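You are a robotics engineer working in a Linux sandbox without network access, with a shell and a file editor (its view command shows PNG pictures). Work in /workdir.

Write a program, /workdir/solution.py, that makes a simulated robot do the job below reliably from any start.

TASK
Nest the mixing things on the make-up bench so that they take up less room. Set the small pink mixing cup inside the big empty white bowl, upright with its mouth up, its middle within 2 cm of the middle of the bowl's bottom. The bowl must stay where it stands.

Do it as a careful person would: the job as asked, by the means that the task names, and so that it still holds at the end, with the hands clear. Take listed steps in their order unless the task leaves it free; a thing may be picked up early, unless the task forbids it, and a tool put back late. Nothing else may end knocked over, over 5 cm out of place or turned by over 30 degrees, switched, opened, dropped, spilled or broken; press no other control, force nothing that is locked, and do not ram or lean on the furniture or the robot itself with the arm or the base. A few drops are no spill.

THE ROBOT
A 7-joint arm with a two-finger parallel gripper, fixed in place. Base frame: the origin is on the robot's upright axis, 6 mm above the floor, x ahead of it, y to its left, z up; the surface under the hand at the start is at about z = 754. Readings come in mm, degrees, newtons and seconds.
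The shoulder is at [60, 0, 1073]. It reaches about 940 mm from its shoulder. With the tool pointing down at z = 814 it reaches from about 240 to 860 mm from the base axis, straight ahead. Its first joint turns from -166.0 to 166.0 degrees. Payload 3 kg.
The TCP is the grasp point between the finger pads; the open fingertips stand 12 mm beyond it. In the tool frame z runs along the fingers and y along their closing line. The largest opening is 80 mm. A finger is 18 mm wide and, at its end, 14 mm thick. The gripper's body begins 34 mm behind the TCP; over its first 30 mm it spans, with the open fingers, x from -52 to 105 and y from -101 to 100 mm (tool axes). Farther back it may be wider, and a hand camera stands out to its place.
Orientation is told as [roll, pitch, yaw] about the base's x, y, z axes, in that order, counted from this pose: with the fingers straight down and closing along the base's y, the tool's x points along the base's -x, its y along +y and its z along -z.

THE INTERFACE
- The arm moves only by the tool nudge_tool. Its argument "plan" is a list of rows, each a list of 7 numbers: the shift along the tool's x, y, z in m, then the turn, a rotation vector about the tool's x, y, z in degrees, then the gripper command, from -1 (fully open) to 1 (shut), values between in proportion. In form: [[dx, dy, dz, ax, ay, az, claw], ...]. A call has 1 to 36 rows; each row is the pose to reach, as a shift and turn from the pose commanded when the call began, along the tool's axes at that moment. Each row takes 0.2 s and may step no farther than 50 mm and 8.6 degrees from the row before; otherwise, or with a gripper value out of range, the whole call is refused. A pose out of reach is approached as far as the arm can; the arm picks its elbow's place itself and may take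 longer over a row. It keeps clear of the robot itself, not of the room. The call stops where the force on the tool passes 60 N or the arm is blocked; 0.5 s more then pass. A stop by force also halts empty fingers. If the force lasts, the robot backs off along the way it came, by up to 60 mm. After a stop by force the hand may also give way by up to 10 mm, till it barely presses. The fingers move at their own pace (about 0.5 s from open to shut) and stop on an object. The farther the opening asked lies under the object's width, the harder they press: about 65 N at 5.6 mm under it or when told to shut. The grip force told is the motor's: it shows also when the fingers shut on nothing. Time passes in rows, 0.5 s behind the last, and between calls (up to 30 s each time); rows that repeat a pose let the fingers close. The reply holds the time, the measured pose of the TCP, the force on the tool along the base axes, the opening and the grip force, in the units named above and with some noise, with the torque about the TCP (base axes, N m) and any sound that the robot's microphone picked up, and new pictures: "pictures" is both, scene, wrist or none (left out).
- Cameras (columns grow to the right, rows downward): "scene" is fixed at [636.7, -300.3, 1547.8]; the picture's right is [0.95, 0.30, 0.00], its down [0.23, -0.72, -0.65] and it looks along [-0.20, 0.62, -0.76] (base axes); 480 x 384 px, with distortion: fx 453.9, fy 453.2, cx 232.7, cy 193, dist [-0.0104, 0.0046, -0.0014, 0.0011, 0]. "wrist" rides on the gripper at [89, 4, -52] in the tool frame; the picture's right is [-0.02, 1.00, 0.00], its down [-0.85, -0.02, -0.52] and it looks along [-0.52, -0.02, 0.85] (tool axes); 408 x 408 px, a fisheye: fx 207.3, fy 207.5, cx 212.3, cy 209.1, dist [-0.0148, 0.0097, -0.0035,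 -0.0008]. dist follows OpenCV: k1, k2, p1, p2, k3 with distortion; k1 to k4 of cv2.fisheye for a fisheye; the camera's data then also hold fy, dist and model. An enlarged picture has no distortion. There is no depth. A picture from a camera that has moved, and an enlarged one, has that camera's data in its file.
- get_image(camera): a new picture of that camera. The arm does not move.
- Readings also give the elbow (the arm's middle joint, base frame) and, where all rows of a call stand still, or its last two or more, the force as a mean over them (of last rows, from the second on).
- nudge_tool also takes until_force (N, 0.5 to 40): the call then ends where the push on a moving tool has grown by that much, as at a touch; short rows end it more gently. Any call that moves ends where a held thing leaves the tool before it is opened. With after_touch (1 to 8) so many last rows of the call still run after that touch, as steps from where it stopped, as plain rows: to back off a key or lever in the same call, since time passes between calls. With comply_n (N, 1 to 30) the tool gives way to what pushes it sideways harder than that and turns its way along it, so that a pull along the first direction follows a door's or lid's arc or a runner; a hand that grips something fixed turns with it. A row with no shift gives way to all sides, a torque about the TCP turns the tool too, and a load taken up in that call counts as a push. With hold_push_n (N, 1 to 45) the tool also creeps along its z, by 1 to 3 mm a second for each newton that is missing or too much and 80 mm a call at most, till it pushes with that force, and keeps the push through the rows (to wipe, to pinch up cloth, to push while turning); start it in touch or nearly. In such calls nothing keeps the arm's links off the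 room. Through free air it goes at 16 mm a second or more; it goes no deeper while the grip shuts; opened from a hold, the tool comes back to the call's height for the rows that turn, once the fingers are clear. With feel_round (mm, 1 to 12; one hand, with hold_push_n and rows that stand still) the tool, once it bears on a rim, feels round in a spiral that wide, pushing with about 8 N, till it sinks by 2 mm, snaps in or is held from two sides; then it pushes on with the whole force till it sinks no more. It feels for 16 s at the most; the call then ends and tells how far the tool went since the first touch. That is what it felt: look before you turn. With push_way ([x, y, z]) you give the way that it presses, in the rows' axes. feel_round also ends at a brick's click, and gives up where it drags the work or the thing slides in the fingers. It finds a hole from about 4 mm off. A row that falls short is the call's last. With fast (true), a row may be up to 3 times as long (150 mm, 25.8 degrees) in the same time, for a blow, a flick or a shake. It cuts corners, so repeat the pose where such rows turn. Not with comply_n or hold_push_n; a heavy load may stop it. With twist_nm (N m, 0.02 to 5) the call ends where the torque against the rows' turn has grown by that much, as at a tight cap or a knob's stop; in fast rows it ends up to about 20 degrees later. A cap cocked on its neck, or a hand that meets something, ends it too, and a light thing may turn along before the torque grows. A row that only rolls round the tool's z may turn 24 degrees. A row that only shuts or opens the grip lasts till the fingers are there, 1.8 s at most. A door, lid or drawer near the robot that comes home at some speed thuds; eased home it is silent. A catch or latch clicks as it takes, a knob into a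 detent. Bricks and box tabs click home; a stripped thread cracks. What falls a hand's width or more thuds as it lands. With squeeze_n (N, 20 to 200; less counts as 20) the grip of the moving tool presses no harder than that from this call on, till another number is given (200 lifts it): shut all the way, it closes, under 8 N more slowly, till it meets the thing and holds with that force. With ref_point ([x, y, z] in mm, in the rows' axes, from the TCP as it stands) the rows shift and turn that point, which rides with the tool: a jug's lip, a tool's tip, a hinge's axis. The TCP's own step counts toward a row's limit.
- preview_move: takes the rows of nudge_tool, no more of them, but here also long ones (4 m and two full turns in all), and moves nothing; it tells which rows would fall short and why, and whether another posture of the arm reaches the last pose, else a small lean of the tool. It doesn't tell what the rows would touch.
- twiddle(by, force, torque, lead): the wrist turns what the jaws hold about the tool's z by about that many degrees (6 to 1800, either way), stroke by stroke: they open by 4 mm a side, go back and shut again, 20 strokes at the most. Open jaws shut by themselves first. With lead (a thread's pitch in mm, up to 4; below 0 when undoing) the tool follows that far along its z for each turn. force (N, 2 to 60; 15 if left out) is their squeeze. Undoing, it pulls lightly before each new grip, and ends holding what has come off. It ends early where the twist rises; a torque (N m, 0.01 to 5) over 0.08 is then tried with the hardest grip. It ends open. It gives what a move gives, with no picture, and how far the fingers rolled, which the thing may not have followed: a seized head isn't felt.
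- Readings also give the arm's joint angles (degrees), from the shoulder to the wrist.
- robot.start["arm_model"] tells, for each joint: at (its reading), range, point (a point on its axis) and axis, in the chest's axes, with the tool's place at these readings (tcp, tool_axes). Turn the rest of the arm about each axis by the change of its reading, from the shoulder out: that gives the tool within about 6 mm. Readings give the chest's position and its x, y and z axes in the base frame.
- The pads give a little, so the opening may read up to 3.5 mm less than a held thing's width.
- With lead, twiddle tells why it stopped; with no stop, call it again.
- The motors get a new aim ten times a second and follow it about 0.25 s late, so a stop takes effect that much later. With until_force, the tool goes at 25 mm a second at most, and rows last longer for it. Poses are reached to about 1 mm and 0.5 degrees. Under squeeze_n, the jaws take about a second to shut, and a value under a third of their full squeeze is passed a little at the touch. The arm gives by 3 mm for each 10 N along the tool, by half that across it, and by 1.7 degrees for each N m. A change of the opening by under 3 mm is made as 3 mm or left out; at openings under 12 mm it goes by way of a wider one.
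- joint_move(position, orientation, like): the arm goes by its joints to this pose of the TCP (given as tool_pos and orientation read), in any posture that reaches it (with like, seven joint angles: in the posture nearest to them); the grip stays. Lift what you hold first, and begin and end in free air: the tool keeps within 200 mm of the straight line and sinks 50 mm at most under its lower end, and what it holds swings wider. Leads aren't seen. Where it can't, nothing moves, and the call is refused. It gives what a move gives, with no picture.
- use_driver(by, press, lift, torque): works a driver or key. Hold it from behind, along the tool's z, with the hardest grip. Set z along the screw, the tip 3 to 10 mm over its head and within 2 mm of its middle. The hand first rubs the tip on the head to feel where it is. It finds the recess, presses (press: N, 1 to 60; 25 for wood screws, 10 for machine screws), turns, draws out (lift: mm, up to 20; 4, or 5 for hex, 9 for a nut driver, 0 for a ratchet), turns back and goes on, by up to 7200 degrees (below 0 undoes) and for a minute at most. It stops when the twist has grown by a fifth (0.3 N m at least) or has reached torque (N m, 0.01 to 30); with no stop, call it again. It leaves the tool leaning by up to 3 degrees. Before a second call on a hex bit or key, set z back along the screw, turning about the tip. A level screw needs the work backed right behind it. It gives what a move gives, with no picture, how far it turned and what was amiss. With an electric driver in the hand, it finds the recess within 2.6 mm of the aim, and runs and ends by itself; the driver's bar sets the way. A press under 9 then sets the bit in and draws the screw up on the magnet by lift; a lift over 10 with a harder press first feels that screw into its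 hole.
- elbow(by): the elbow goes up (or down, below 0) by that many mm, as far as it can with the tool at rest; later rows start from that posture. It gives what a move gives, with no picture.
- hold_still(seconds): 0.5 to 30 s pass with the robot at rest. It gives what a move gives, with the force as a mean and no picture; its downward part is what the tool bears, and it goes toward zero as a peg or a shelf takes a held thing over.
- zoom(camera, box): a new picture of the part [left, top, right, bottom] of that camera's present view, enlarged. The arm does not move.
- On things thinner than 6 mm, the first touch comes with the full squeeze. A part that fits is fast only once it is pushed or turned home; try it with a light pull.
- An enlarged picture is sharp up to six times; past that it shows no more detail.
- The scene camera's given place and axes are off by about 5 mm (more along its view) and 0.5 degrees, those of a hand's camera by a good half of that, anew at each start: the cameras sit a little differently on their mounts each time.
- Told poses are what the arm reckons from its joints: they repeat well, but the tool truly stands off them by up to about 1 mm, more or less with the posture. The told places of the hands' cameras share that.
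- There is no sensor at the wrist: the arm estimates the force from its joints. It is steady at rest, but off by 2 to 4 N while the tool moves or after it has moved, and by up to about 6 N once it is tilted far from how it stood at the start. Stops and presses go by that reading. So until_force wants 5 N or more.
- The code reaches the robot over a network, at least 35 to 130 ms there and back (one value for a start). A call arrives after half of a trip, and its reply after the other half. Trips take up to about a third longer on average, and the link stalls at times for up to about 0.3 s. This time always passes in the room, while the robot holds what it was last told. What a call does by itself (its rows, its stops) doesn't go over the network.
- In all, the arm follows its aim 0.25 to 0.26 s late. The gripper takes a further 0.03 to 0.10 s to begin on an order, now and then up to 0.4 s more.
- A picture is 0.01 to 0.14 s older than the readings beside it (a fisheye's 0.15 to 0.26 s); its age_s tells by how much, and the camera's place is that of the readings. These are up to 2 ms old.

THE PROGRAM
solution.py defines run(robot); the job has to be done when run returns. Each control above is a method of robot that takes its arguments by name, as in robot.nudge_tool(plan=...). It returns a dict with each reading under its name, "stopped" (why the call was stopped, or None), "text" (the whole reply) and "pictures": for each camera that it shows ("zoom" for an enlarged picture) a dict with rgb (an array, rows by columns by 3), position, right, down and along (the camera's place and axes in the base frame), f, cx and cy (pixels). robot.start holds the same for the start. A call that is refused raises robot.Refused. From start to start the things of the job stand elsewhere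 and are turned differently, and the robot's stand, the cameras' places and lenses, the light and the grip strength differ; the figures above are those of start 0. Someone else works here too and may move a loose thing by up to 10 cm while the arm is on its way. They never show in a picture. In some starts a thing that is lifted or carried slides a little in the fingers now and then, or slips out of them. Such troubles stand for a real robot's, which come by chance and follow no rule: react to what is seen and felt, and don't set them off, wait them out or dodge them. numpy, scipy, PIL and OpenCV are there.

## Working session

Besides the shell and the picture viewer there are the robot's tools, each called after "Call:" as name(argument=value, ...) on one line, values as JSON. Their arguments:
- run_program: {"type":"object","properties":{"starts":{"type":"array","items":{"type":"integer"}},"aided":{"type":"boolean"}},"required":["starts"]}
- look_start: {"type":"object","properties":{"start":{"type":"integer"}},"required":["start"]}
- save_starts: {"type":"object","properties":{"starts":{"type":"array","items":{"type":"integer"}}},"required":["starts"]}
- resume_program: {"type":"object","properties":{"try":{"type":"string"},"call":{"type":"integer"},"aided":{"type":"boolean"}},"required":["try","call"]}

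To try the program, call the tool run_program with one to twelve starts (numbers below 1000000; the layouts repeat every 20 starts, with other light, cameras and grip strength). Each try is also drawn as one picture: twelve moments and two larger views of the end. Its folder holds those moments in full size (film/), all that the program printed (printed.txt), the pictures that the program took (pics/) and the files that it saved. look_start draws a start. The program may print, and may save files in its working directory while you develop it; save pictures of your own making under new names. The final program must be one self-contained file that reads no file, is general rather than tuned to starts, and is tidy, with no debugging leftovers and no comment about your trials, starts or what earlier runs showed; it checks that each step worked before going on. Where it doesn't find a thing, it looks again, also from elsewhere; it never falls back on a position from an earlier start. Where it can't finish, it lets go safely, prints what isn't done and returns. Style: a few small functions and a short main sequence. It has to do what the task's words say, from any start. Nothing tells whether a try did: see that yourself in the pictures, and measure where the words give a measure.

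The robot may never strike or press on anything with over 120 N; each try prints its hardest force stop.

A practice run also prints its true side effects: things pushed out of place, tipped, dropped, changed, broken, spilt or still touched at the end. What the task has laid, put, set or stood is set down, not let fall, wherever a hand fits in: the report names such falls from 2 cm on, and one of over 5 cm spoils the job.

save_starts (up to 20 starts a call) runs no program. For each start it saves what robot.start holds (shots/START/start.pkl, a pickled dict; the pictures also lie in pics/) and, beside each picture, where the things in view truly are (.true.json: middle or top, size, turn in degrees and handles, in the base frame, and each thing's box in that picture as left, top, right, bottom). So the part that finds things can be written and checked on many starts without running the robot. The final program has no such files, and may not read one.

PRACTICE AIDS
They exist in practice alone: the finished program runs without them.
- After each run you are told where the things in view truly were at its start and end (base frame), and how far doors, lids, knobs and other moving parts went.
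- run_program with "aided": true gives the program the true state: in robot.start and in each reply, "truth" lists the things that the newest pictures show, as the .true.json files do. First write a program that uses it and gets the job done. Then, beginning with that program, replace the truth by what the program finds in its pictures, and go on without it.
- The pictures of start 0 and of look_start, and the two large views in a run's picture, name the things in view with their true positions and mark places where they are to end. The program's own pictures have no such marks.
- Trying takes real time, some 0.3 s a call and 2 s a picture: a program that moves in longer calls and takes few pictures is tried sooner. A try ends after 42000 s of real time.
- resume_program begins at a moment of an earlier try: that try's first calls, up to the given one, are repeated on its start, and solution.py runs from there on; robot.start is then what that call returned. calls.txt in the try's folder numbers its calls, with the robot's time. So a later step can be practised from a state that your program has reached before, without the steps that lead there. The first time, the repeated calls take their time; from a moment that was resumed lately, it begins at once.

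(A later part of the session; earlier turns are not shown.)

View /workdir/m1.png

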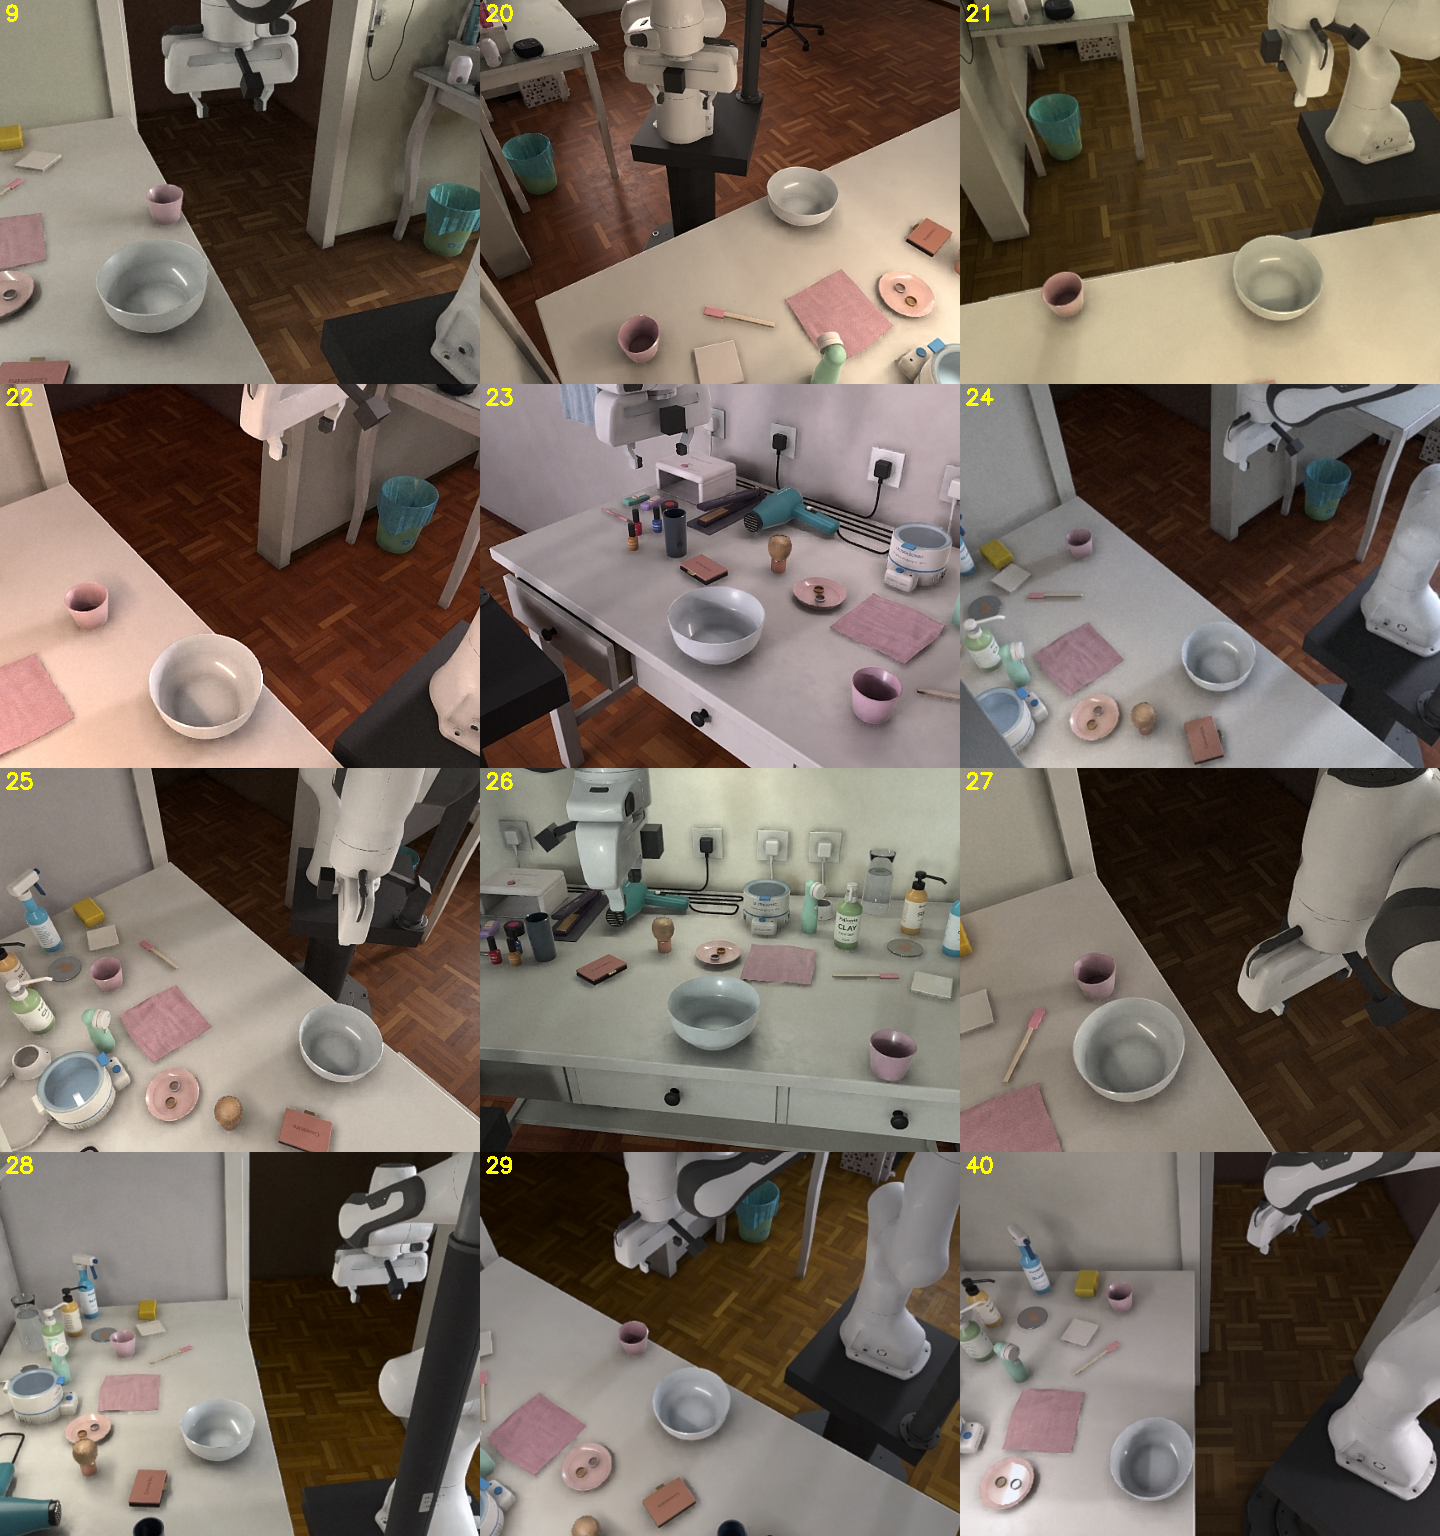

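View /workdir/m.png

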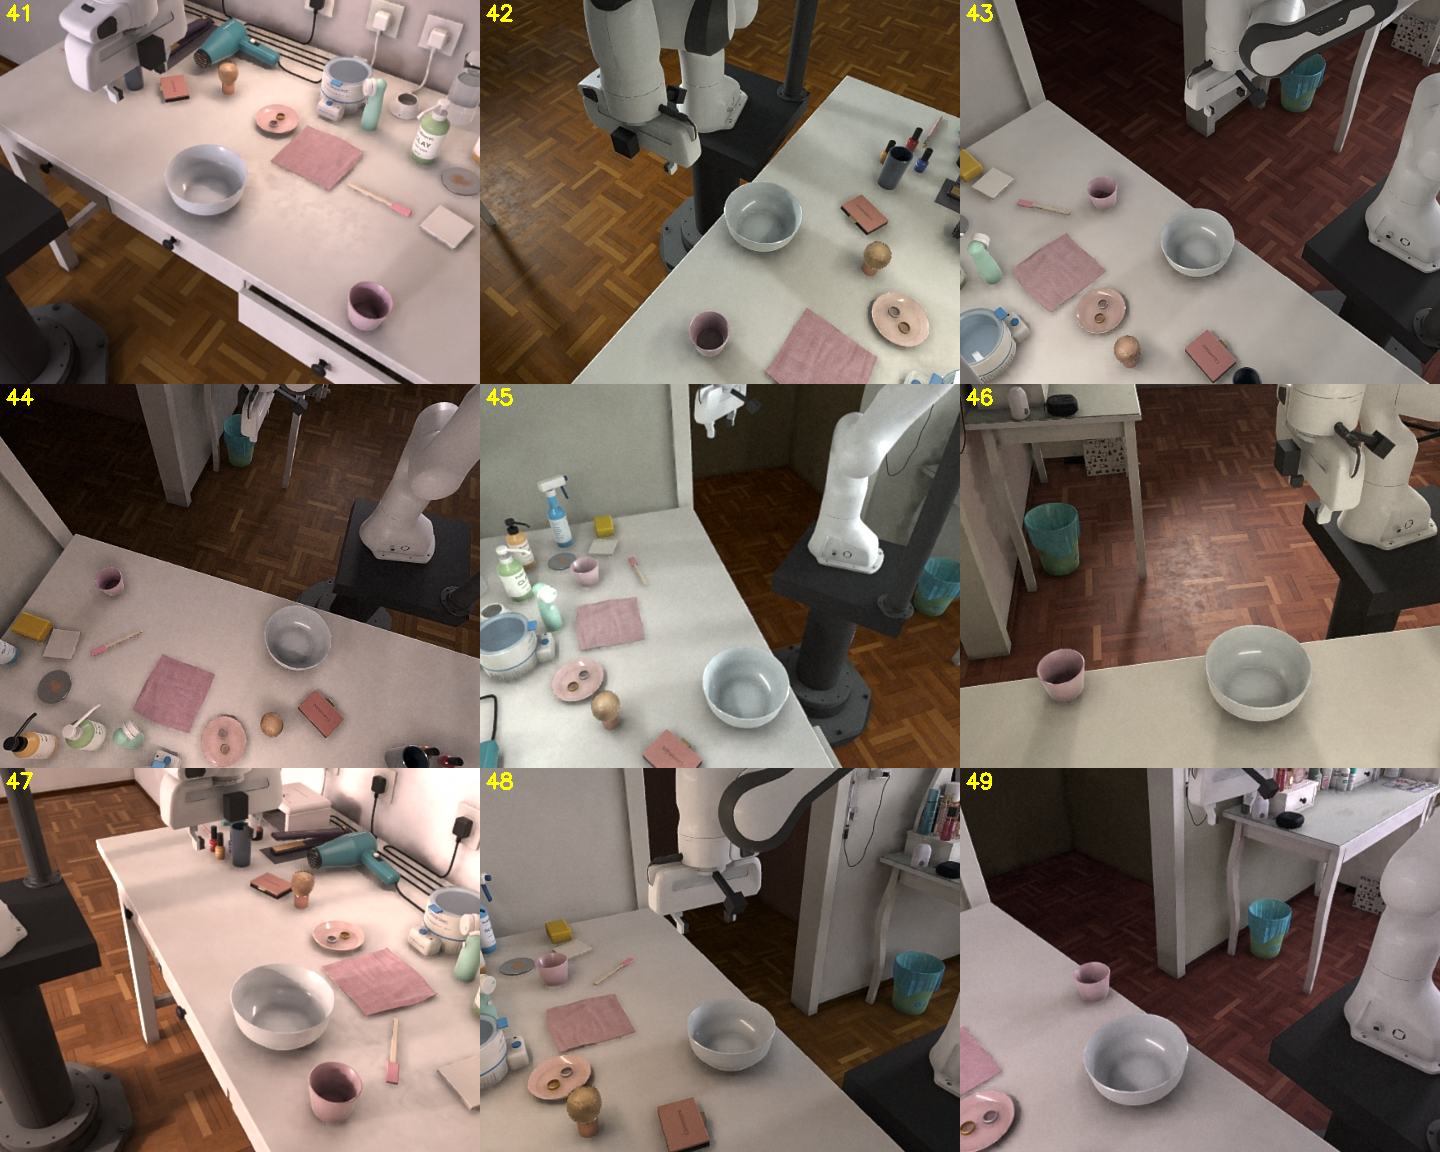

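```bash
cd /workdir; cat > solution.py <<'E'
import numpy as np, pickle
from scipy.spatial.transform import Rotation as Rot
DOWN=np.diag([-1.,1,-1]); UP=np.array([0,0,1.])
class Arm:
    def __init__(s,robot):
        s.robot=robot; s.last=robot.start; s.claw=-1; s.T={}; s.note(robot.start); s.log=[]
    def note(s,r):
        s.last=r
        t=r.get('truth')
        if t:
            if isinstance(t,dict): t=t.get('things',sum([v.get('things',v) if isinstance(v,dict) else v for v in t.values()],[]))
            for x in t: s.T[x['name']]=x
        return r
    @property
    def pos(s): return np.array(s.last['tool_pos'])
    @property
    def R(s): return Rot.from_euler('xyz',s.last['orientation'],degrees=True).as_matrix()@DOWN
    def move(s,pos=None,R=None,width=None,step=40,hold=0,tag='',**kw):
        if width is not None: s.claw=1-width/40
        d=s.R.T@((s.pos if pos is None else pos)-s.pos)
        w=Rot.from_matrix(s.R.T@(s.R if R is None else R)).as_rotvec(degrees=True)
        n=int(max(1,np.ceil(np.linalg.norm(d)/step),np.ceil(np.linalg.norm(w)/8)))
        rows=[[*(d*k/n/1000),*(w*k/n),s.claw] for k in range(1,n+1)]
        rows+=[rows[-1]]*hold
        r=s.note(s.robot.nudge_tool(plan=[[float(v) for v in q] for q in rows],**kw))
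        print('--',tag,'aim',None if pos is None else np.round(pos,1)); print(r['text'].replace('\n',' | '))
        if r.get('pictures'):
            c=s.T.get('mask mixing cup'); print('   CUP',c)
            s.log.append((tag,r)); pickle.dump(s.log,open('log.pkl','wb'))
        return r
def frame(az,tilt,spin):
    t=np.array([-np.sin(az),np.cos(az),0])
    return Rot.from_rotvec(-t*np.radians(tilt)).as_matrix()@Rot.from_euler('z',az+np.radians(spin)).as_matrix()@DOWN
def need(p):
    r=np.hypot(p[0]-60,p[1])
    for t in range(0,45):
        a=np.radians(t)
        if np.hypot(r-88*np.cos(a)-207*np.sin(a),p[2]-1073-88*np.sin(a)+207*np.cos(a))<708: return t
    return 45
def run(robot):
    a=Arm(robot); print(type(robot.start['truth']),robot.start.keys())
    c=a.T['mask mixing cup']; cup=np.array([*c['centre'][:2],c['foot_top_z'][1]])
    b=a.T.get('rinse bowl',{'top':[300,381,761]}); bowl=np.array(b['top'],float)
    az=np.arctan2(cup[1],cup[0]-60); u=np.array([np.cos(az),np.sin(az),0])
    azb=np.arctan2(bowl[1],bowl[0]-60); ub=np.array([np.cos(azb),np.sin(azb),0])
    spin=90
    a.move(bowl+UP*260,frame(azb,0,0),pictures='both',tag='bowl0',hold=1)
    p=cup-u*120+UP*200
    a.move(p,frame(az,need(p),45),pictures='both',tag='cup0',hold=1)
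    c=a.T['mask mixing cup']; cup=np.array([*c['centre'][:2],c['foot_top_z'][1]])
    g=cup-u*32-UP*10
    t=max(8,need(g)); R=frame(az,t,spin); print('tilt',t)
    a.move(g-R[:,2]*110,R,pictures='wrist',tag='cup1',hold=1)
    a.move(g-R[:,2]*45,R,width=36,pictures='both',tag='cup2',hold=1)
    c=a.T['mask mixing cup']; cup=np.array([*c['centre'][:2],c['foot_top_z'][1]])
    g=cup-u*32-UP*10
    a.move(g-R[:,2]*45,R)
    a.move(g,R,until_force=8,pictures='both',tag='down',step=10)
    a.move(width=0,hold=4,squeeze_n=30,pictures='both',tag='shut')
    a.move(g-R[:,2]*40,R,pictures='both',tag='lift',step=15)
    R=frame(azb,8,spin)
    q=bowl-ub*32+UP*45.5
    p=g-u*60*(t>8)+UP*105
    a.move(p,tag='lift2',step=25)
    a.move(q+UP*100,R,pictures='both',tag='over',step=30,hold=1)
    a.move(q+UP*15,R,pictures='both',tag='in',step=20,hold=1)
    a.move(q-UP*8,R,until_force=6,step=3,pictures='both',tag='set')
    a.move(width=30,hold=2,pictures='both',tag='open')
    a.move(q+UP*110,R,pictures='both',tag='up',step=25,hold=1)
E
```

```text
(no output)
```

Call:
run_program(starts=[0,8,7], aided=true)

```text
start 0: the program ran to its end; ended at 28 s after 14 calls; force stops 0; side effects: none; picture: runs/004_start0/film.png
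truly, at the start (base frame, mm): mask mixing cup middle [745.0, 113.0, 782.0], turned -161.0 degrees; rinse bowl top [340.0, 368.0, 759.0], turned 162.0 degrees; rinsing bowl middle [340.0, 368.0, 789.0], turned 162.0 degrees; palette lid middle [369.0, 659.0, 767.0], turned to -0.0 degrees (shut 0.0, open 115.0); eyeshadow palette middle [369.0, 659.0, 758.0], turned -34.0 degrees; kabuki brush middle [444.0, 716.0, 793.0], turned -116.0 degrees; silver ring middle [522.0, 582.0, 761.0], turned -145.0 degrees; middle bench drawer middle [379.0, 480.0, 647.0], slid to 0.0 (shut 0.0, open 280.0); ring dish middle [535.0, 591.0, 762.0], turned -145.0 degrees; gold ring middle [548.0, 600.0, 761.0], turned -145.0 degrees; tool pot middle [218.0, 823.0, 804.0], turned -47.0 degrees; face cloth middle [603.0, 461.0, 755.0], its own corners [[496.0, 468.0, 755.0], [594.0, 358.0, 755.0], [706.0, 452.0, 755.0], [608.0, 563.0, 756.0]], 100% lying open; nail polish cap middle [158.0, 836.0, 795.0], turned -45.0 degrees
truly, at the end (base frame, mm): mask mixing cup middle [340.0, 368.0, 787.0], turned -115.0 degrees; rinse bowl top [340.0, 368.0, 759.0], turned 162.0 degrees; rinsing bowl middle [340.0, 368.0, 789.0], turned 162.0 degrees; middle bench drawer middle [379.0, 480.0, 647.0], slid to 0.0 (shut 0.0, open 280.0); face cloth middle [603.0, 461.0, 755.0], its own corners [[496.0, 468.0, 755.0], [594.0, 358.0, 755.0], [706.0, 452.0, 755.0], [608.0, 563.0, 756.0]], 100% lying open; silver ring middle [522.0, 582.0, 761.0], turned -145.0 degrees; palette lid middle [369.0, 659.0, 767.0], turned to -0.0 degrees (shut 0.0, open 115.0); eyeshadow palette middle [369.0, 659.0, 758.0], turned -34.0 degrees; ring dish middle [535.0, 591.0, 762.0], turned -145.0 degrees;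 mask spatula middle [651.0, 275.0, 757.0], turned -92.0 degrees; gold ring middle [548.0, 600.0, 761.0], turned -145.0 degrees; kabuki brush middle [444.0, 716.0, 793.0], turned -116.0 degrees; face brush head middle [725.0, 427.0, 868.0], turned to 0.0 degrees (shut 0.0, open 360.0); jewellery bath button middle [669.0, 593.0, 792.0], slid to -0.0 (shut 0.0, open 2.0); electric face brush middle [744.0, 434.0, 821.0], turned -69.0 degrees; right bench drawer middle [647.0, 194.0, 647.0], slid to 0.0 (shut 0.0, open 280.0)
truly, parts that move: palette lid turns from 0 (shut) to 115 (open) degrees: -0 at the start, -0 to -0 on the way, -0 at the end; middle bench drawer slides from 0 (shut) to 280 (open) mm: 0 at the start, 0 to 0 on the way, 0 at the end; face brush head turns from 0 (shut) to 360 (open) degrees: 0 at the start, 0 to 0 on the way, 0 at the end; glass cleaner trigger turns from 0 (shut) to 22 (open) degrees: -0 at the start, -0 to -0 on the way, -0 at the end; right bench drawer slides from 0 (shut) to 280 (open) mm: 0 at the start, 0 to 0 on the way, 0 at the end; soap pump slides from 0 (shut) to 11 (open) mm: -0 at the start, -0 to -0 on the way, -0 at the end; mask pump slides from 0 (shut) to 11 (open) mm: -0 at the start, -0 to -0 on the way, -0 at the end; jewellery bath button slides from 0 (shut) to 2 (open) mm: -0 at the start, -0 to -0 on the way, -0 at the end
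_torque: [0.15, 0.0, 0.01] | width: 3.6 | gripper_force: 31.4 | joint angles: [56.5, 11.5, -2.8, 154.9, 4.7, 5.4, -93.7] | elbow: [142.9, 117.9, 1365.9] | joints allow a turn about the tool's z of: [260.0, -170.0] | chest position: [0.2, 0.1, 1073.0] | chest axes: [[1.0, 0.0, -0.0001], [0.0, 1.0, -0.0001], [0.0001, 0.0001, 1.0]]
   CUP {'name': 'mask mixing cup', 'centre': [340.0, 368.0, 801.0], 'size': [72.0, 70.0, 55.0], 'yaw': -115.0, 'tilt': 2, 'foot_top_z': [772.0, 830.0]}
-- set aim [320.6 342.5 796.5]
time: 24.7 | tool_pos: [320.4, 342.6, 805.9] | orientation: [-8.4, 0.0, 142.8] | force: [-1.1, -1.5, 0.8] | wrist_torque: [0.25, -0.18, 0.1] | width: 3.6 | gripper_force: 31.6 | joint angles: [55.3, 14.4, -1.5, 154.5, 5.2, 2.7, -94.0] | elbow: [152.1, 129.1, 1359.0] | joints allow a turn about the tool's z of: [260.0, -170.0] | chest position: [0.1, 0.0, 1073.0] | chest axes: [[1.0, 0.0, 0.0], [0.0, 1.0, 0.0], [0.0, 0.0, 1.0]] | stopped in row 7: the force on the tool changed by as much as was asked; the commanded pose now lies on the row's line, as far along as the tool got
   CUP {'name': 'mask mixing cup', 'centre': [340.0, 368.0, 787.0], 'size': [72.0, 70.0, 55.0], 'yaw': -115.0, 'tilt': 1, 'foot_top_z': [758.0, 816.0]}
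-- open aim None
time: 26.1 | tool_pos: [320.5, 342.6, 805.9] | orientation: [-8.0, -0.3, 142.8] | force: [-1.1, -1.5, 0.6] | mean force: [-1.14, -1.52, 0.83] | wrist_torque: [0.26, -0.14, 0.01] | width: 29.6 | gripper_force: 0.0 | joint angles: [54.4, 14.3, -0.6, 154.3, 5.6, 3.4, -94.5] | elbow: [153.0, 128.1, 1359.1] | joints allow a turn about the tool's z of: [260.0, -170.0] | chest position: [0.1, 0.0, 1073.0] | chest axes: [[1.0, 0.0, 0.0], [0.0, 1.0, 0.0], [0.0, 0.0, 1.0]]
   CUP {'name': 'mask mixing cup', 'centre': [340.0, 368.0, 787.0], 'size': [72.0, 70.0, 55.0], 'yaw': -115.0, 'tilt': 0, 'foot_top_z': [759.0, 814.0]}
-- up aim [320.6 342.5 914.5]
time: 27.9 | tool_pos: [320.2, 342.4, 914.1] | orientation: [-7.8, 0.1, 142.8] | force: [-0.6, -1.9, -0.9] | wrist_torque: [0.2, -0.01, -0.17] | width: 29.6 | gripper_force: 0.0 | joint angles: [56.2, -6.1, -3.6, 155.5, -1.2, 22.7, -89.2] | elbow: [91.0, 37.0, 1396.1] | joints allow a turn about the tool's z of: [210.0, -120.0] | chest position: [0.1, 0.0, 1073.0] | chest axes: [[1.0, 0.0, 0.0], [0.0, 1.0, 0.0], [0.0, 0.0, 1.0]]
   CUP {'name': 'mask mixing cup', 'centre': [340.0, 368.0, 787.0], 'size': [72.0, 70.0, 55.0], 'yaw': -115.0, 'tilt': 0, 'foot_top_z': [759.0, 814.0]}

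start 8: the program ran to its end; ended at 28 s after 14 calls; force stops 0; side effects: none; picture: runs/004_start8/film.png
truly, at the start (base frame, mm): mask mixing cup middle [723.0, 612.0, 784.0], turned -162.0 degrees; tool pot middle [10.0, 525.0, 806.0], turned -35.0 degrees; nail polish cap middle [-54.0, 536.0, 793.0], turned 1.0 degrees; nail polish cap middle [-73.0, 581.0, 793.0], turned 14.0 degrees; nail polish cap middle [-100.0, 539.0, 793.0], turned -13.0 degrees; nail polish bottle middle [-54.0, 536.0, 777.0], turned 1.0 degrees; nail polish bottle middle [-73.0, 581.0, 777.0], turned 14.0 degrees; nail polish bottle middle [-100.0, 539.0, 777.0], turned -13.0 degrees; palette lid middle [189.0, 536.0, 769.0], turned to -0.0 degrees (shut 0.0, open 115.0); eyeshadow palette middle [189.0, 537.0, 761.0], turned -11.0 degrees; gel pot lid middle [-124.0, 673.0, 775.0], turned -1.0 degrees; gel colour pot middle [-124.0, 673.0, 766.0], turned -1.0 degrees; gel brush middle [-197.0, 568.0, 760.0], turned -91.0 degrees; straightener arm middle [-2.0, 765.0, 797.0], turned to -0.0 degrees (shut 0.0, open 7.0); kabuki brush middle [262.0, 664.0, 796.0], turned -70.0 degrees; practice nail stand middle [-189.0, 671.0, 766.0], turned 8.0 degrees
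truly, at the end (base frame, mm): mask mixing cup middle [300.0, 381.0, 789.0], turned -148.0 degrees; rinse bowl top [300.0, 381.0, 761.0], turned -59.0 degrees; rinsing bowl middle [300.0, 381.0, 791.0], turned -59.0 degrees; palette lid middle [189.0, 536.0, 769.0], turned to -0.0 degrees (shut 0.0, open 115.0); eyeshadow palette middle [189.0, 537.0, 761.0], turned -11.0 degrees; middle bench drawer middle [355.0, 443.0, 649.0], slid to 0.0 (shut 0.0, open 280.0); kabuki brush middle [262.0, 664.0, 796.0], turned -70.0 degrees; tool pot middle [10.0, 525.0, 806.0], turned -35.0 degrees; silver ring middle [396.0, 664.0, 764.0], turned -56.0 degrees; face cloth middle [527.0, 589.0, 757.0], its own corners [[446.0, 518.0, 757.0], [593.0, 510.0, 757.0], [605.0, 656.0, 757.0], [457.0, 664.0, 758.0]], 100% lying open; ring dish middle [387.0, 678.0, 764.0], turned -56.0 degrees; gold ring middle [378.0, 691.0, 764.0], turned -56.0 degrees; nail polish cap middle [-54.0, 536.0, 793.0], turned 1.0 degrees; nail polish bottle middle [-54.0, 536.0, 777.0], turned 1.0 degrees; left bench drawer middle [-37.0, 453.0, 649.0], slid to 0.0 (shut 0.0, open 280.0); nail polish cap middle [-73.0, 581.0, 793.0], turned 14.0 degrees
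truly, parts that move: palette lid turns from 0 (shut) to 115 (open) degrees: -0 at the start, -0 to -0 on the way, -0 at the end; straightener arm turns from 0 (shut) to 7 (open) degrees: -0 at the start, -0 to -0 on the way, -0 at the end; middle bench drawer slides from 0 (shut) to 280 (open) mm: 0 at the start, 0 to 0 on the way, 0 at the end; face brush head turns from 0 (shut) to 360 (open) degrees: 0 at the start, 0 to 0 on the way, 0 at the end; mask pump slides from 0 (shut) to 11 (open) mm: -0 at the start, -0 to -0 on the way, -0 at the end; soap pump slides from 0 (shut) to 11 (open) mm: -0 at the start, -0 to -0 on the way, -0 at the end; jewellery bath lid turns from 0 (shut) to 100 (open) degrees: -0 at the start, -0 to -0 on the way, -0 at the end; glass cleaner trigger turns from 0 (shut) to 22 (open) degrees: -0 at the start, -0 to -0 on the way, -0 at the end
0.0] | wrist_torque: [-0.14, 0.12, -0.16] | width: 4.5 | gripper_force: 32.6 | joint angles: [36.9, 10.7, 16.1, 156.4, -21.6, 5.9, -74.1] | elbow: [156.1, 100.0, 1369.0] | joints allow a turn about the tool's z of: [260.0, -170.0] | chest position: [0.1, 0.1, 1073.2] | chest axes: [[1.0, 0.0, 0.0], [0.0, 1.0, 0.0], [0.0, 0.0, 1.0]]
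   CUP {'name': 'mask mixing cup', 'centre': [299.0, 380.0, 801.0], 'size': [72.0, 70.0, 55.0], 'yaw': -147.0, 'tilt': 2, 'foot_top_z': [771.0, 830.0]}
-- set aim [282.9 353.9 798.5]
time: 24.8 | tool_pos: [283.3, 354.1, 809.7] | orientation: [-8.4, 0.0, 147.9] | force: [0.3, 0.1, 2.2] | wrist_torque: [-0.27, 0.01, 0.17] | width: 4.9 | gripper_force: 31.9 | joint angles: [41.1, 13.2, 10.9, 155.6, -26.1, 3.4, -70.4] | elbow: [163.8, 111.1, 1361.9] | joints allow a turn about the tool's z of: [260.0, -170.0] | chest position: [0.1, 0.1, 1073.2] | chest axes: [[1.0, 0.0, 0.0], [0.0, 1.0, 0.0], [0.0, 0.0, 1.0]] | stopped in row 6: the force on the tool changed by as much as was asked; the commanded pose now lies on the row's line, as far along as the tool got
   CUP {'name': 'mask mixing cup', 'centre': [300.0, 381.0, 789.0], 'size': [72.0, 70.0, 55.0], 'yaw': -148.0, 'tilt': 1, 'foot_top_z': [761.0, 818.0]}
-- open aim None
time: 26.2 | tool_pos: [282.9, 354.5, 809.8] | orientation: [-8.0, 0.3, 147.9] | force: [0.3, 0.1, 2.1] | mean force: [0.26, 0.06, 2.18] | wrist_torque: [-0.24, -0.11, 0.02] | width: 29.7 | gripper_force: 0.1 | joint angles: [41.6, 13.1, 10.6, 155.4, -26.4, 4.2, -70.0] | elbow: [163.0, 111.0, 1362.2] | joints allow a turn about the tool's z of: [260.0, -170.0] | chest position: [0.1, 0.1, 1073.2] | chest axes: [[1.0, 0.0, 0.0], [0.0, 1.0, 0.0], [0.0, 0.0, 1.0]]
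   CUP {'name': 'mask mixing cup', 'centre': [300.0, 381.0, 789.0], 'size': [72.0, 70.0, 55.0], 'yaw': -148.0, 'tilt': 0, 'foot_top_z': [761.0, 817.0]}
-- up aim [282.9 353.9 916.5]
time: 28.1 | tool_pos: [282.7, 353.6, 916.1] | orientation: [-7.8, -0.2, 147.9] | force: [-0.6, 0.3, 0.2] | wrist_torque: [-0.2, -0.2, 0.29] | width: 29.7 | gripper_force: 0.1 | joint angles: [31.0, -9.3, 28.7, 157.5, 11.3, 23.2, -98.2] | elbow: [57.1, 44.0, 1397.0] | joints allow a turn about the tool's z of: [240.0, -120.0] | chest position: [0.1, 0.1, 1073.2] | chest axes: [[1.0, 0.0, 0.0], [0.0, 1.0, 0.0], [0.0, 0.0, 1.0]]
   CUP {'name': 'mask mixing cup', 'centre': [300.0, 381.0, 789.0], 'size': [72.0, 70.0, 55.0], 'yaw': -148.0, 'tilt': 0, 'foot_top_z': [761.0, 817.0]}

start 7: the program ran to its end; ended at 25 s after 14 calls; force stops 0; side effects: none; picture: runs/004_start7/film.png
truly, at the start (base frame, mm): mask mixing cup middle [743.0, 394.0, 792.0], turned 166.0 degrees; rinse bowl top [575.0, 414.0, 769.0], turned 12.0 degrees; rinsing bowl middle [575.0, 414.0, 799.0], turned 12.0 degrees
truly, at the end (base frame, mm): mask mixing cup middle [575.0, 414.0, 797.0], turned 173.0 degrees; rinse bowl top [575.0, 414.0, 769.0], turned 12.0 degrees; rinsing bowl middle [575.0, 414.0, 799.0], turned 12.0 degrees; mask spatula middle [702.0, 545.0, 767.0], turned -44.0 degrees; face cloth middle [560.0, 632.0, 765.0], its own corners [[477.0, 563.0, 765.0], [624.0, 551.0, 765.0], [640.0, 697.0, 765.0], [493.0, 709.0, 766.0]], 100% lying open; silver ring middle [420.0, 629.0, 772.0], turned -92.0 degrees; ring dish middle [420.0, 645.0, 772.0], turned -92.0 degrees; gold ring middle [421.0, 661.0, 772.0], turned -92.0 degrees; colour swatch tile middle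 [807.0, 604.0, 768.0], turned -7.0 degrees; mask pump middle [702.0, 737.0, 911.0], slid to -0.0 (shut 0.0, open 11.0); face brush head middle [613.0, 765.0, 878.0], turned to 0.0 degrees (shut 0.0, open 360.0); kabuki brush middle [272.0, 652.0, 804.0], turned -118.0 degrees; clay mask bottle middle [714.0, 745.0, 828.0], turned -55.0 degrees; electric face brush middle [623.0, 783.0, 831.0], turned -29.0 degrees
truly, parts that move: mask pump slides from 0 (shut) to 11 (open) mm: -0 at the start, -0 to -0 on the way, -0 at the end; face brush head turns from 0 (shut) to 360 (open) degrees: 0 at the start, 0 to 0 on the way, 0 at the end; right bench drawer slides from 0 (shut) to 280 (open) mm: 0 at the start, 0 to 0 on the way, 0 at the end; glass cleaner trigger turns from 0 (shut) to 22 (open) degrees: -0 at the start, -0 to -0 on the way, -0 at the end
] | wrist_torque: [0.05, 0.17, 0.12] | width: 4.1 | gripper_force: 33.8 | joint angles: [21.8, 32.8, 16.5, 115.0, -19.3, 26.5, -76.8] | elbow: [271.9, 110.0, 1296.0] | joints allow a turn about the tool's z of: [240.0, -150.0] | chest position: [-0.1, 0.1, 1073.0] | chest axes: [[1.0, 0.0, 0.0], [0.0, 1.0, 0.0], [0.0, 0.0, 1.0]]
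   CUP {'name': 'mask mixing cup', 'centre': [575.0, 413.0, 811.0], 'size': [72.0, 70.0, 55.0], 'yaw': 174.0, 'tilt': 2, 'foot_top_z': [782.0, 840.0]}
-- set aim [550.1 394.  806.5]
time: 21.5 | tool_pos: [550.3, 394.2, 816.5] | orientation: [-8.1, -0.1, 128.8] | force: [1.4, 0.4, -0.3] | wrist_torque: [-0.06, 0.22, 0.1] | width: 4.1 | gripper_force: 33.7 | joint angles: [22.0, 34.4, 16.0, 114.8, -19.9, 25.0, -76.5] | elbow: [278.0, 113.2, 1289.0] | joints allow a turn about the tool's z of: [240.0, -160.0] | chest position: [-0.1, 0.1, 1073.0] | chest axes: [[1.0, 0.0, 0.0], [0.0, 1.0, 0.0], [0.0, 0.0, 1.0]] | stopped in row 7: the force on the tool changed by as much as was asked; the commanded pose now lies on the row's line, as far along as the tool got
   CUP {'name': 'mask mixing cup', 'centre': [575.0, 413.0, 797.0], 'size': [72.0, 70.0, 55.0], 'yaw': 174.0, 'tilt': 1, 'foot_top_z': [769.0, 826.0]}
-- open aim None
time: 22.9 | tool_pos: [550.2, 394.2, 816.6] | orientation: [-8.1, -0.1, 128.8] | force: [1.3, 0.2, 0.6] | mean force: [1.25, 0.13, 0.33] | wrist_torque: [-0.03, 0.21, 0.12] | width: 30.1 | gripper_force: 0.1 | joint angles: [22.0, 34.4, 16.0, 114.8, -19.9, 25.0, -76.5] | elbow: [278.0, 113.2, 1289.0] | joints allow a turn about the tool's z of: [240.0, -160.0] | chest position: [-0.1, 0.1, 1073.0] | chest axes: [[1.0, 0.0, 0.0], [0.0, 1.0, 0.0], [0.0, 0.0, 1.0]]
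   CUP {'name': 'mask mixing cup', 'centre': [575.0, 414.0, 797.0], 'size': [72.0, 70.0, 55.0], 'yaw': 173.0, 'tilt': 0, 'foot_top_z': [769.0, 825.0]}
-- up aim [550.1 394.  924.5]
time: 24.6 | tool_pos: [550.3, 393.7, 924.1] | orientation: [-7.7, 0.0, 128.8] | force: [1.3, -0.9, 0.4] | wrist_torque: [0.17, 0.21, 0.07] | width: 30.1 | gripper_force: 0.0 | joint angles: [17.4, 22.4, 22.1, 115.4, -13.5, 36.7, -81.0] | elbow: [233.0, 87.1, 1336.1] | joints allow a turn about the tool's z of: [240.0, -150.0] | chest position: [-0.1, 0.1, 1073.0] | chest axes: [[1.0, 0.0, 0.0], [0.0, 1.0, 0.0], [0.0, 0.0, 1.0]]
   CUP {'name': 'mask mixing cup', 'centre': [575.0, 414.0, 797.0], 'size': [72.0, 70.0, 55.0], 'yaw': 173.0, 'tilt': 0, 'foot_top_z': [769.0, 825.0]}
```

```bash
cd /workdir; ls runs/004_start8 runs/004_start8/pics | head -60; cat > showlog.py <<'E'
import pickle,sys,numpy as np,cv2,glob
run=sys.argv[1]
L=pickle.load(open(glob.glob(f'{run}/**/log.pkl',recursive=True)[0],'rb'))
ims=[]
for tag,r in L:
    T=r['truth']
    c=[t for t in T if t['name']=='mask mixing cup'] if isinstance(T,list) else None
    print(tag,r['tool_pos'],r['orientation'],r['force'],r['width'],r['stopped'] and r['stopped'][:30],r['joint angles'],c and (c[0]['centre'],c[0]['tilt'],c[0]['foot_top_z']))
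    if 'wrist' in r['pictures']:
        im=np.ascontiguousarray(r['pictures']['wrist']['rgb'][:,:,::-1]); cv2.putText(im,tag,(5,20),0,0.7,(0,255,255),2); ims.append(im)
while len(ims)%4: ims.append(ims[0]*0)
cv2.imwrite('m.png',np.vstack([np.hstack(ims[i:i+4]) for i in range(0,len(ims),4)]))
E
python3 showlog.py runs/004_start0; python3 showlog.py runs/004_start8
```

```text
runs/004_start8:
calls.txt
film
film.png
log.pkl
pics
printed.txt
solution.py

runs/004_start8/pics:
000_scene.json
000_scene.png
000_wrist.json
000_wrist.png
001_scene.json
001_scene.png
001_wrist.json
001_wrist.png
002_scene.json
002_scene.png
002_wrist.json
002_wrist.png
003_wrist.json
003_wrist.png
004_scene.json
004_scene.png
004_wrist.json
004_wrist.png
006_scene.json
006_scene.png
006_wrist.json
006_wrist.png
007_scene.json
007_scene.png
007_wrist.json
007_wrist.png
008_scene.json
008_scene.png
008_wrist.json
008_wrist.png
010_scene.json
010_scene.png
010_wrist.json
010_wrist.png
011_scene.json
011_scene.png
011_wrist.json
011_wrist.png
012_scene.json
012_scene.png
012_wrist.json
012_wrist.png
013_scene.json
013_scene.png
013_wrist.json
013_wrist.png
014_scene.json
014_scene.png
014_wrist.json
014_wrist.png
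bowl0 [339.9, 367.4, 1018.9] [0.3, 0.0, 52.8] [-1.1, 0.8, 1.2] 80.0 None [61.1, -11.0, -8.3, 139.1, -1.7, 51.8, 1.2] ([745.0, 113.0, 782.0], 0, [754.0, 809.0])
cup0 [626.1, 93.8, 1011.0] [-0.3, 0.2, 54.2] [0.2, -0.1, -0.8] 80.0 None [38.1, 9.1, -29.6, 117.6, 5.1, 54.6, -48.3] ([745.0, 113.0, 782.0], 0, [754.0, 809.0])
cup1 [698.7, 105.1, 908.4] [-8.1, 0.1, 99.5] [0.3, -1.2, 0.5] 80.0 None [29.5, 26.7, -21.0, 111.5, 15.2, 36.2, -100.0] ([745.0, 113.0, 782.0], 0, [754.0, 809.0])
cup2 [707.3, 107.1, 843.4] [-8.1, -0.4, 99.4] [1.1, -1.0, 0.3] 36.4 None [27.4, 35.0, -18.4, 109.0, 20.5, 30.8, -103.6] ([745.0, 113.0, 782.0], 0, [754.0, 809.0])
down [712.3, 108.2, 798.9] [-7.6, 0.2, 99.4] [1.8, -1.3, 1.4] 36.4 None [25.7, 40.9, -16.3, 106.1, 21.2, 28.0, -103.7] ([745.0, 113.0, 782.0], 0, [754.0, 809.0])
shut [713.1, 108.4, 800.5] [-8.2, 0.2, 99.4] [0.1, -0.4, 3.9] 3.6 None [25.6, 40.7, -16.2, 106.4, 21.4, 27.3, -103.9] ([744.0, 113.0, 782.0], 1, [753.0, 811.0])
lift [707.8, 105.8, 836.9] [-7.3, -0.2, 99.4] [0.9, -0.2, -2.6] 3.6 None [26.3, 35.8, -17.4, 108.2, 19.4, 31.3, -102.8] ([739.0, 111.0, 818.0], 2, [788.0, 847.0])
over [321.5, 344.1, 902.6] [-8.0, 0.4, 142.4] [2.4, -1.7, -2.2] 3.6 None [53.6, -3.9, -0.9, 155.4, -1.3, 20.5, -88.5] ([341.0, 369.0, 884.0], 2, [855.0, 913.0])
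in [321.1, 342.6, 819.7] [-8.1, 0.0, 142.8] [-0.5, -1.0, -0.1] 3.6 None [56.5, 11.5, -2.8, 154.9, 4.7, 5.4, -93.7] ([340.0, 368.0, 801.0], 2, [772.0, 830.0])
set [320.4, 342.6, 805.9] [-8.4, 0.0, 142.8] [-1.1, -1.5, 0.8] 3.6 stopped in row 7: the force on [55.3, 14.4, -1.5, 154.5, 5.2, 2.7, -94.0] ([340.0, 368.0, 787.0], 1, [758.0, 816.0])
open [320.5, 342.6, 805.9] [-8.0, -0.3, 142.8] [-1.1, -1.5, 0.6] 29.6 None [54.4, 14.3, -0.6, 154.3, 5.6, 3.4, -94.5] ([340.0, 368.0, 787.0], 0, [759.0, 814.0])
up [320.2, 342.4, 914.1] [-7.8, 0.1, 142.8] [-0.6, -1.9, -0.9] 29.6 None [56.2, -6.1, -3.6, 155.5, -1.2, 22.7, -89.2] ([340.0, 368.0, 787.0], 0, [759.0, 814.0])
bowl0 [300.5, 380.7, 1020.6] [0.0, 0.2, 57.7] [0.5, -0.1, 1.4] 80.1 None [50.1, -13.1, 7.5, 141.0, 2.2, 52.3, -1.6] ([723.0, 612.0, 784.0], 0, [756.0, 812.0])
cup0 [634.5, 531.3, 1013.8] [-0.8, -0.8, 87.8] [-0.5, 0.0, 0.9] 80.1 None [41.6, 51.1, 2.3, 49.4, -1.8, 78.4, -44.4] ([723.0, 612.0, 784.0], 0, [756.0, 812.0])
cup1 [660.8, 555.3, 899.1] [-28.3, 0.0, 132.7] [0.9, -2.0, 2.3] 80.1 None [35.5, 49.5, 8.9, 79.8, -13.6, 23.2, -82.0] ([723.0, 612.0, 784.0], 0, [756.0, 812.0])
cup2 [684.0, 575.8, 841.4] [-27.7, 0.1, 132.7] [1.0, 0.1, 2.4] 35.7 None [36.8, 62.6, 8.6, 64.3, -13.8, 26.2, -82.9] ([723.0, 612.0, 784.0], 0, [756.0, 812.0])
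down [699.5, 590.9, 802.9] [-28.2, 0.0, 132.7] [-0.4, -0.4, 3.0] 35.7 None [38.0, 74.8, 9.0, 47.6, -13.2, 30.0, -84.7] ([723.0, 612.0, 784.0], 0, [756.0, 812.0])
shut [699.3, 590.6, 802.4] [-28.2, 0.0, 132.7] [0.0, -0.4, 3.2] 4.5 None [38.0, 74.7, 9.0, 47.8, -13.2, 30.0, -84.6] ([727.0, 615.0, 794.0], 18, [752.0, 835.0])
lift [685.2, 577.2, 837.4] [-28.2, 0.0, 132.7] [0.3, -0.9, 1.0] 4.5 None [36.6, 63.5, 8.9, 63.6, -14.1, 25.6, -82.8] ([713.0, 601.0, 829.0], 18, [788.0, 870.0])
over [283.6, 353.8, 905.0] [-8.3, 0.0, 147.7] [-0.7, -0.4, -0.9] 4.5 None [33.8, -7.0, 25.5, 158.0, 7.9, 20.2, -95.6] ([301.0, 380.0, 885.0], 2, [856.0, 913.0])
in [282.3, 353.6, 821.0] [-7.9, 0.0, 148.0] [0.7, -0.7, 0.0] 4.5 None [36.9, 10.7, 16.1, 156.4, -21.6, 5.9, -74.1] ([299.0, 380.0, 801.0], 2, [771.0, 830.0])
set [283.3, 354.1, 809.7] [-8.4, 0.0, 147.9] [0.3, 0.1, 2.2] 4.9 stopped in row 6: the force on [41.1, 13.2, 10.9, 155.6, -26.1, 3.4, -70.4] ([300.0, 381.0, 789.0], 1, [761.0, 818.0])
open [282.9, 354.5, 809.8] [-8.0, 0.3, 147.9] [0.3, 0.1, 2.1] 29.7 None [41.6, 13.1, 10.6, 155.4, -26.4, 4.2, -70.0] ([300.0, 381.0, 789.0], 0, [761.0, 817.0])
up [282.7, 353.6, 916.1] [-7.8, -0.2, 147.9] [-0.6, 0.3, 0.2] 29.7 None [31.0, -9.3, 28.7, 157.5, 11.3, 23.2, -98.2] ([300.0, 381.0, 789.0], 0, [761.0, 817.0])
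```

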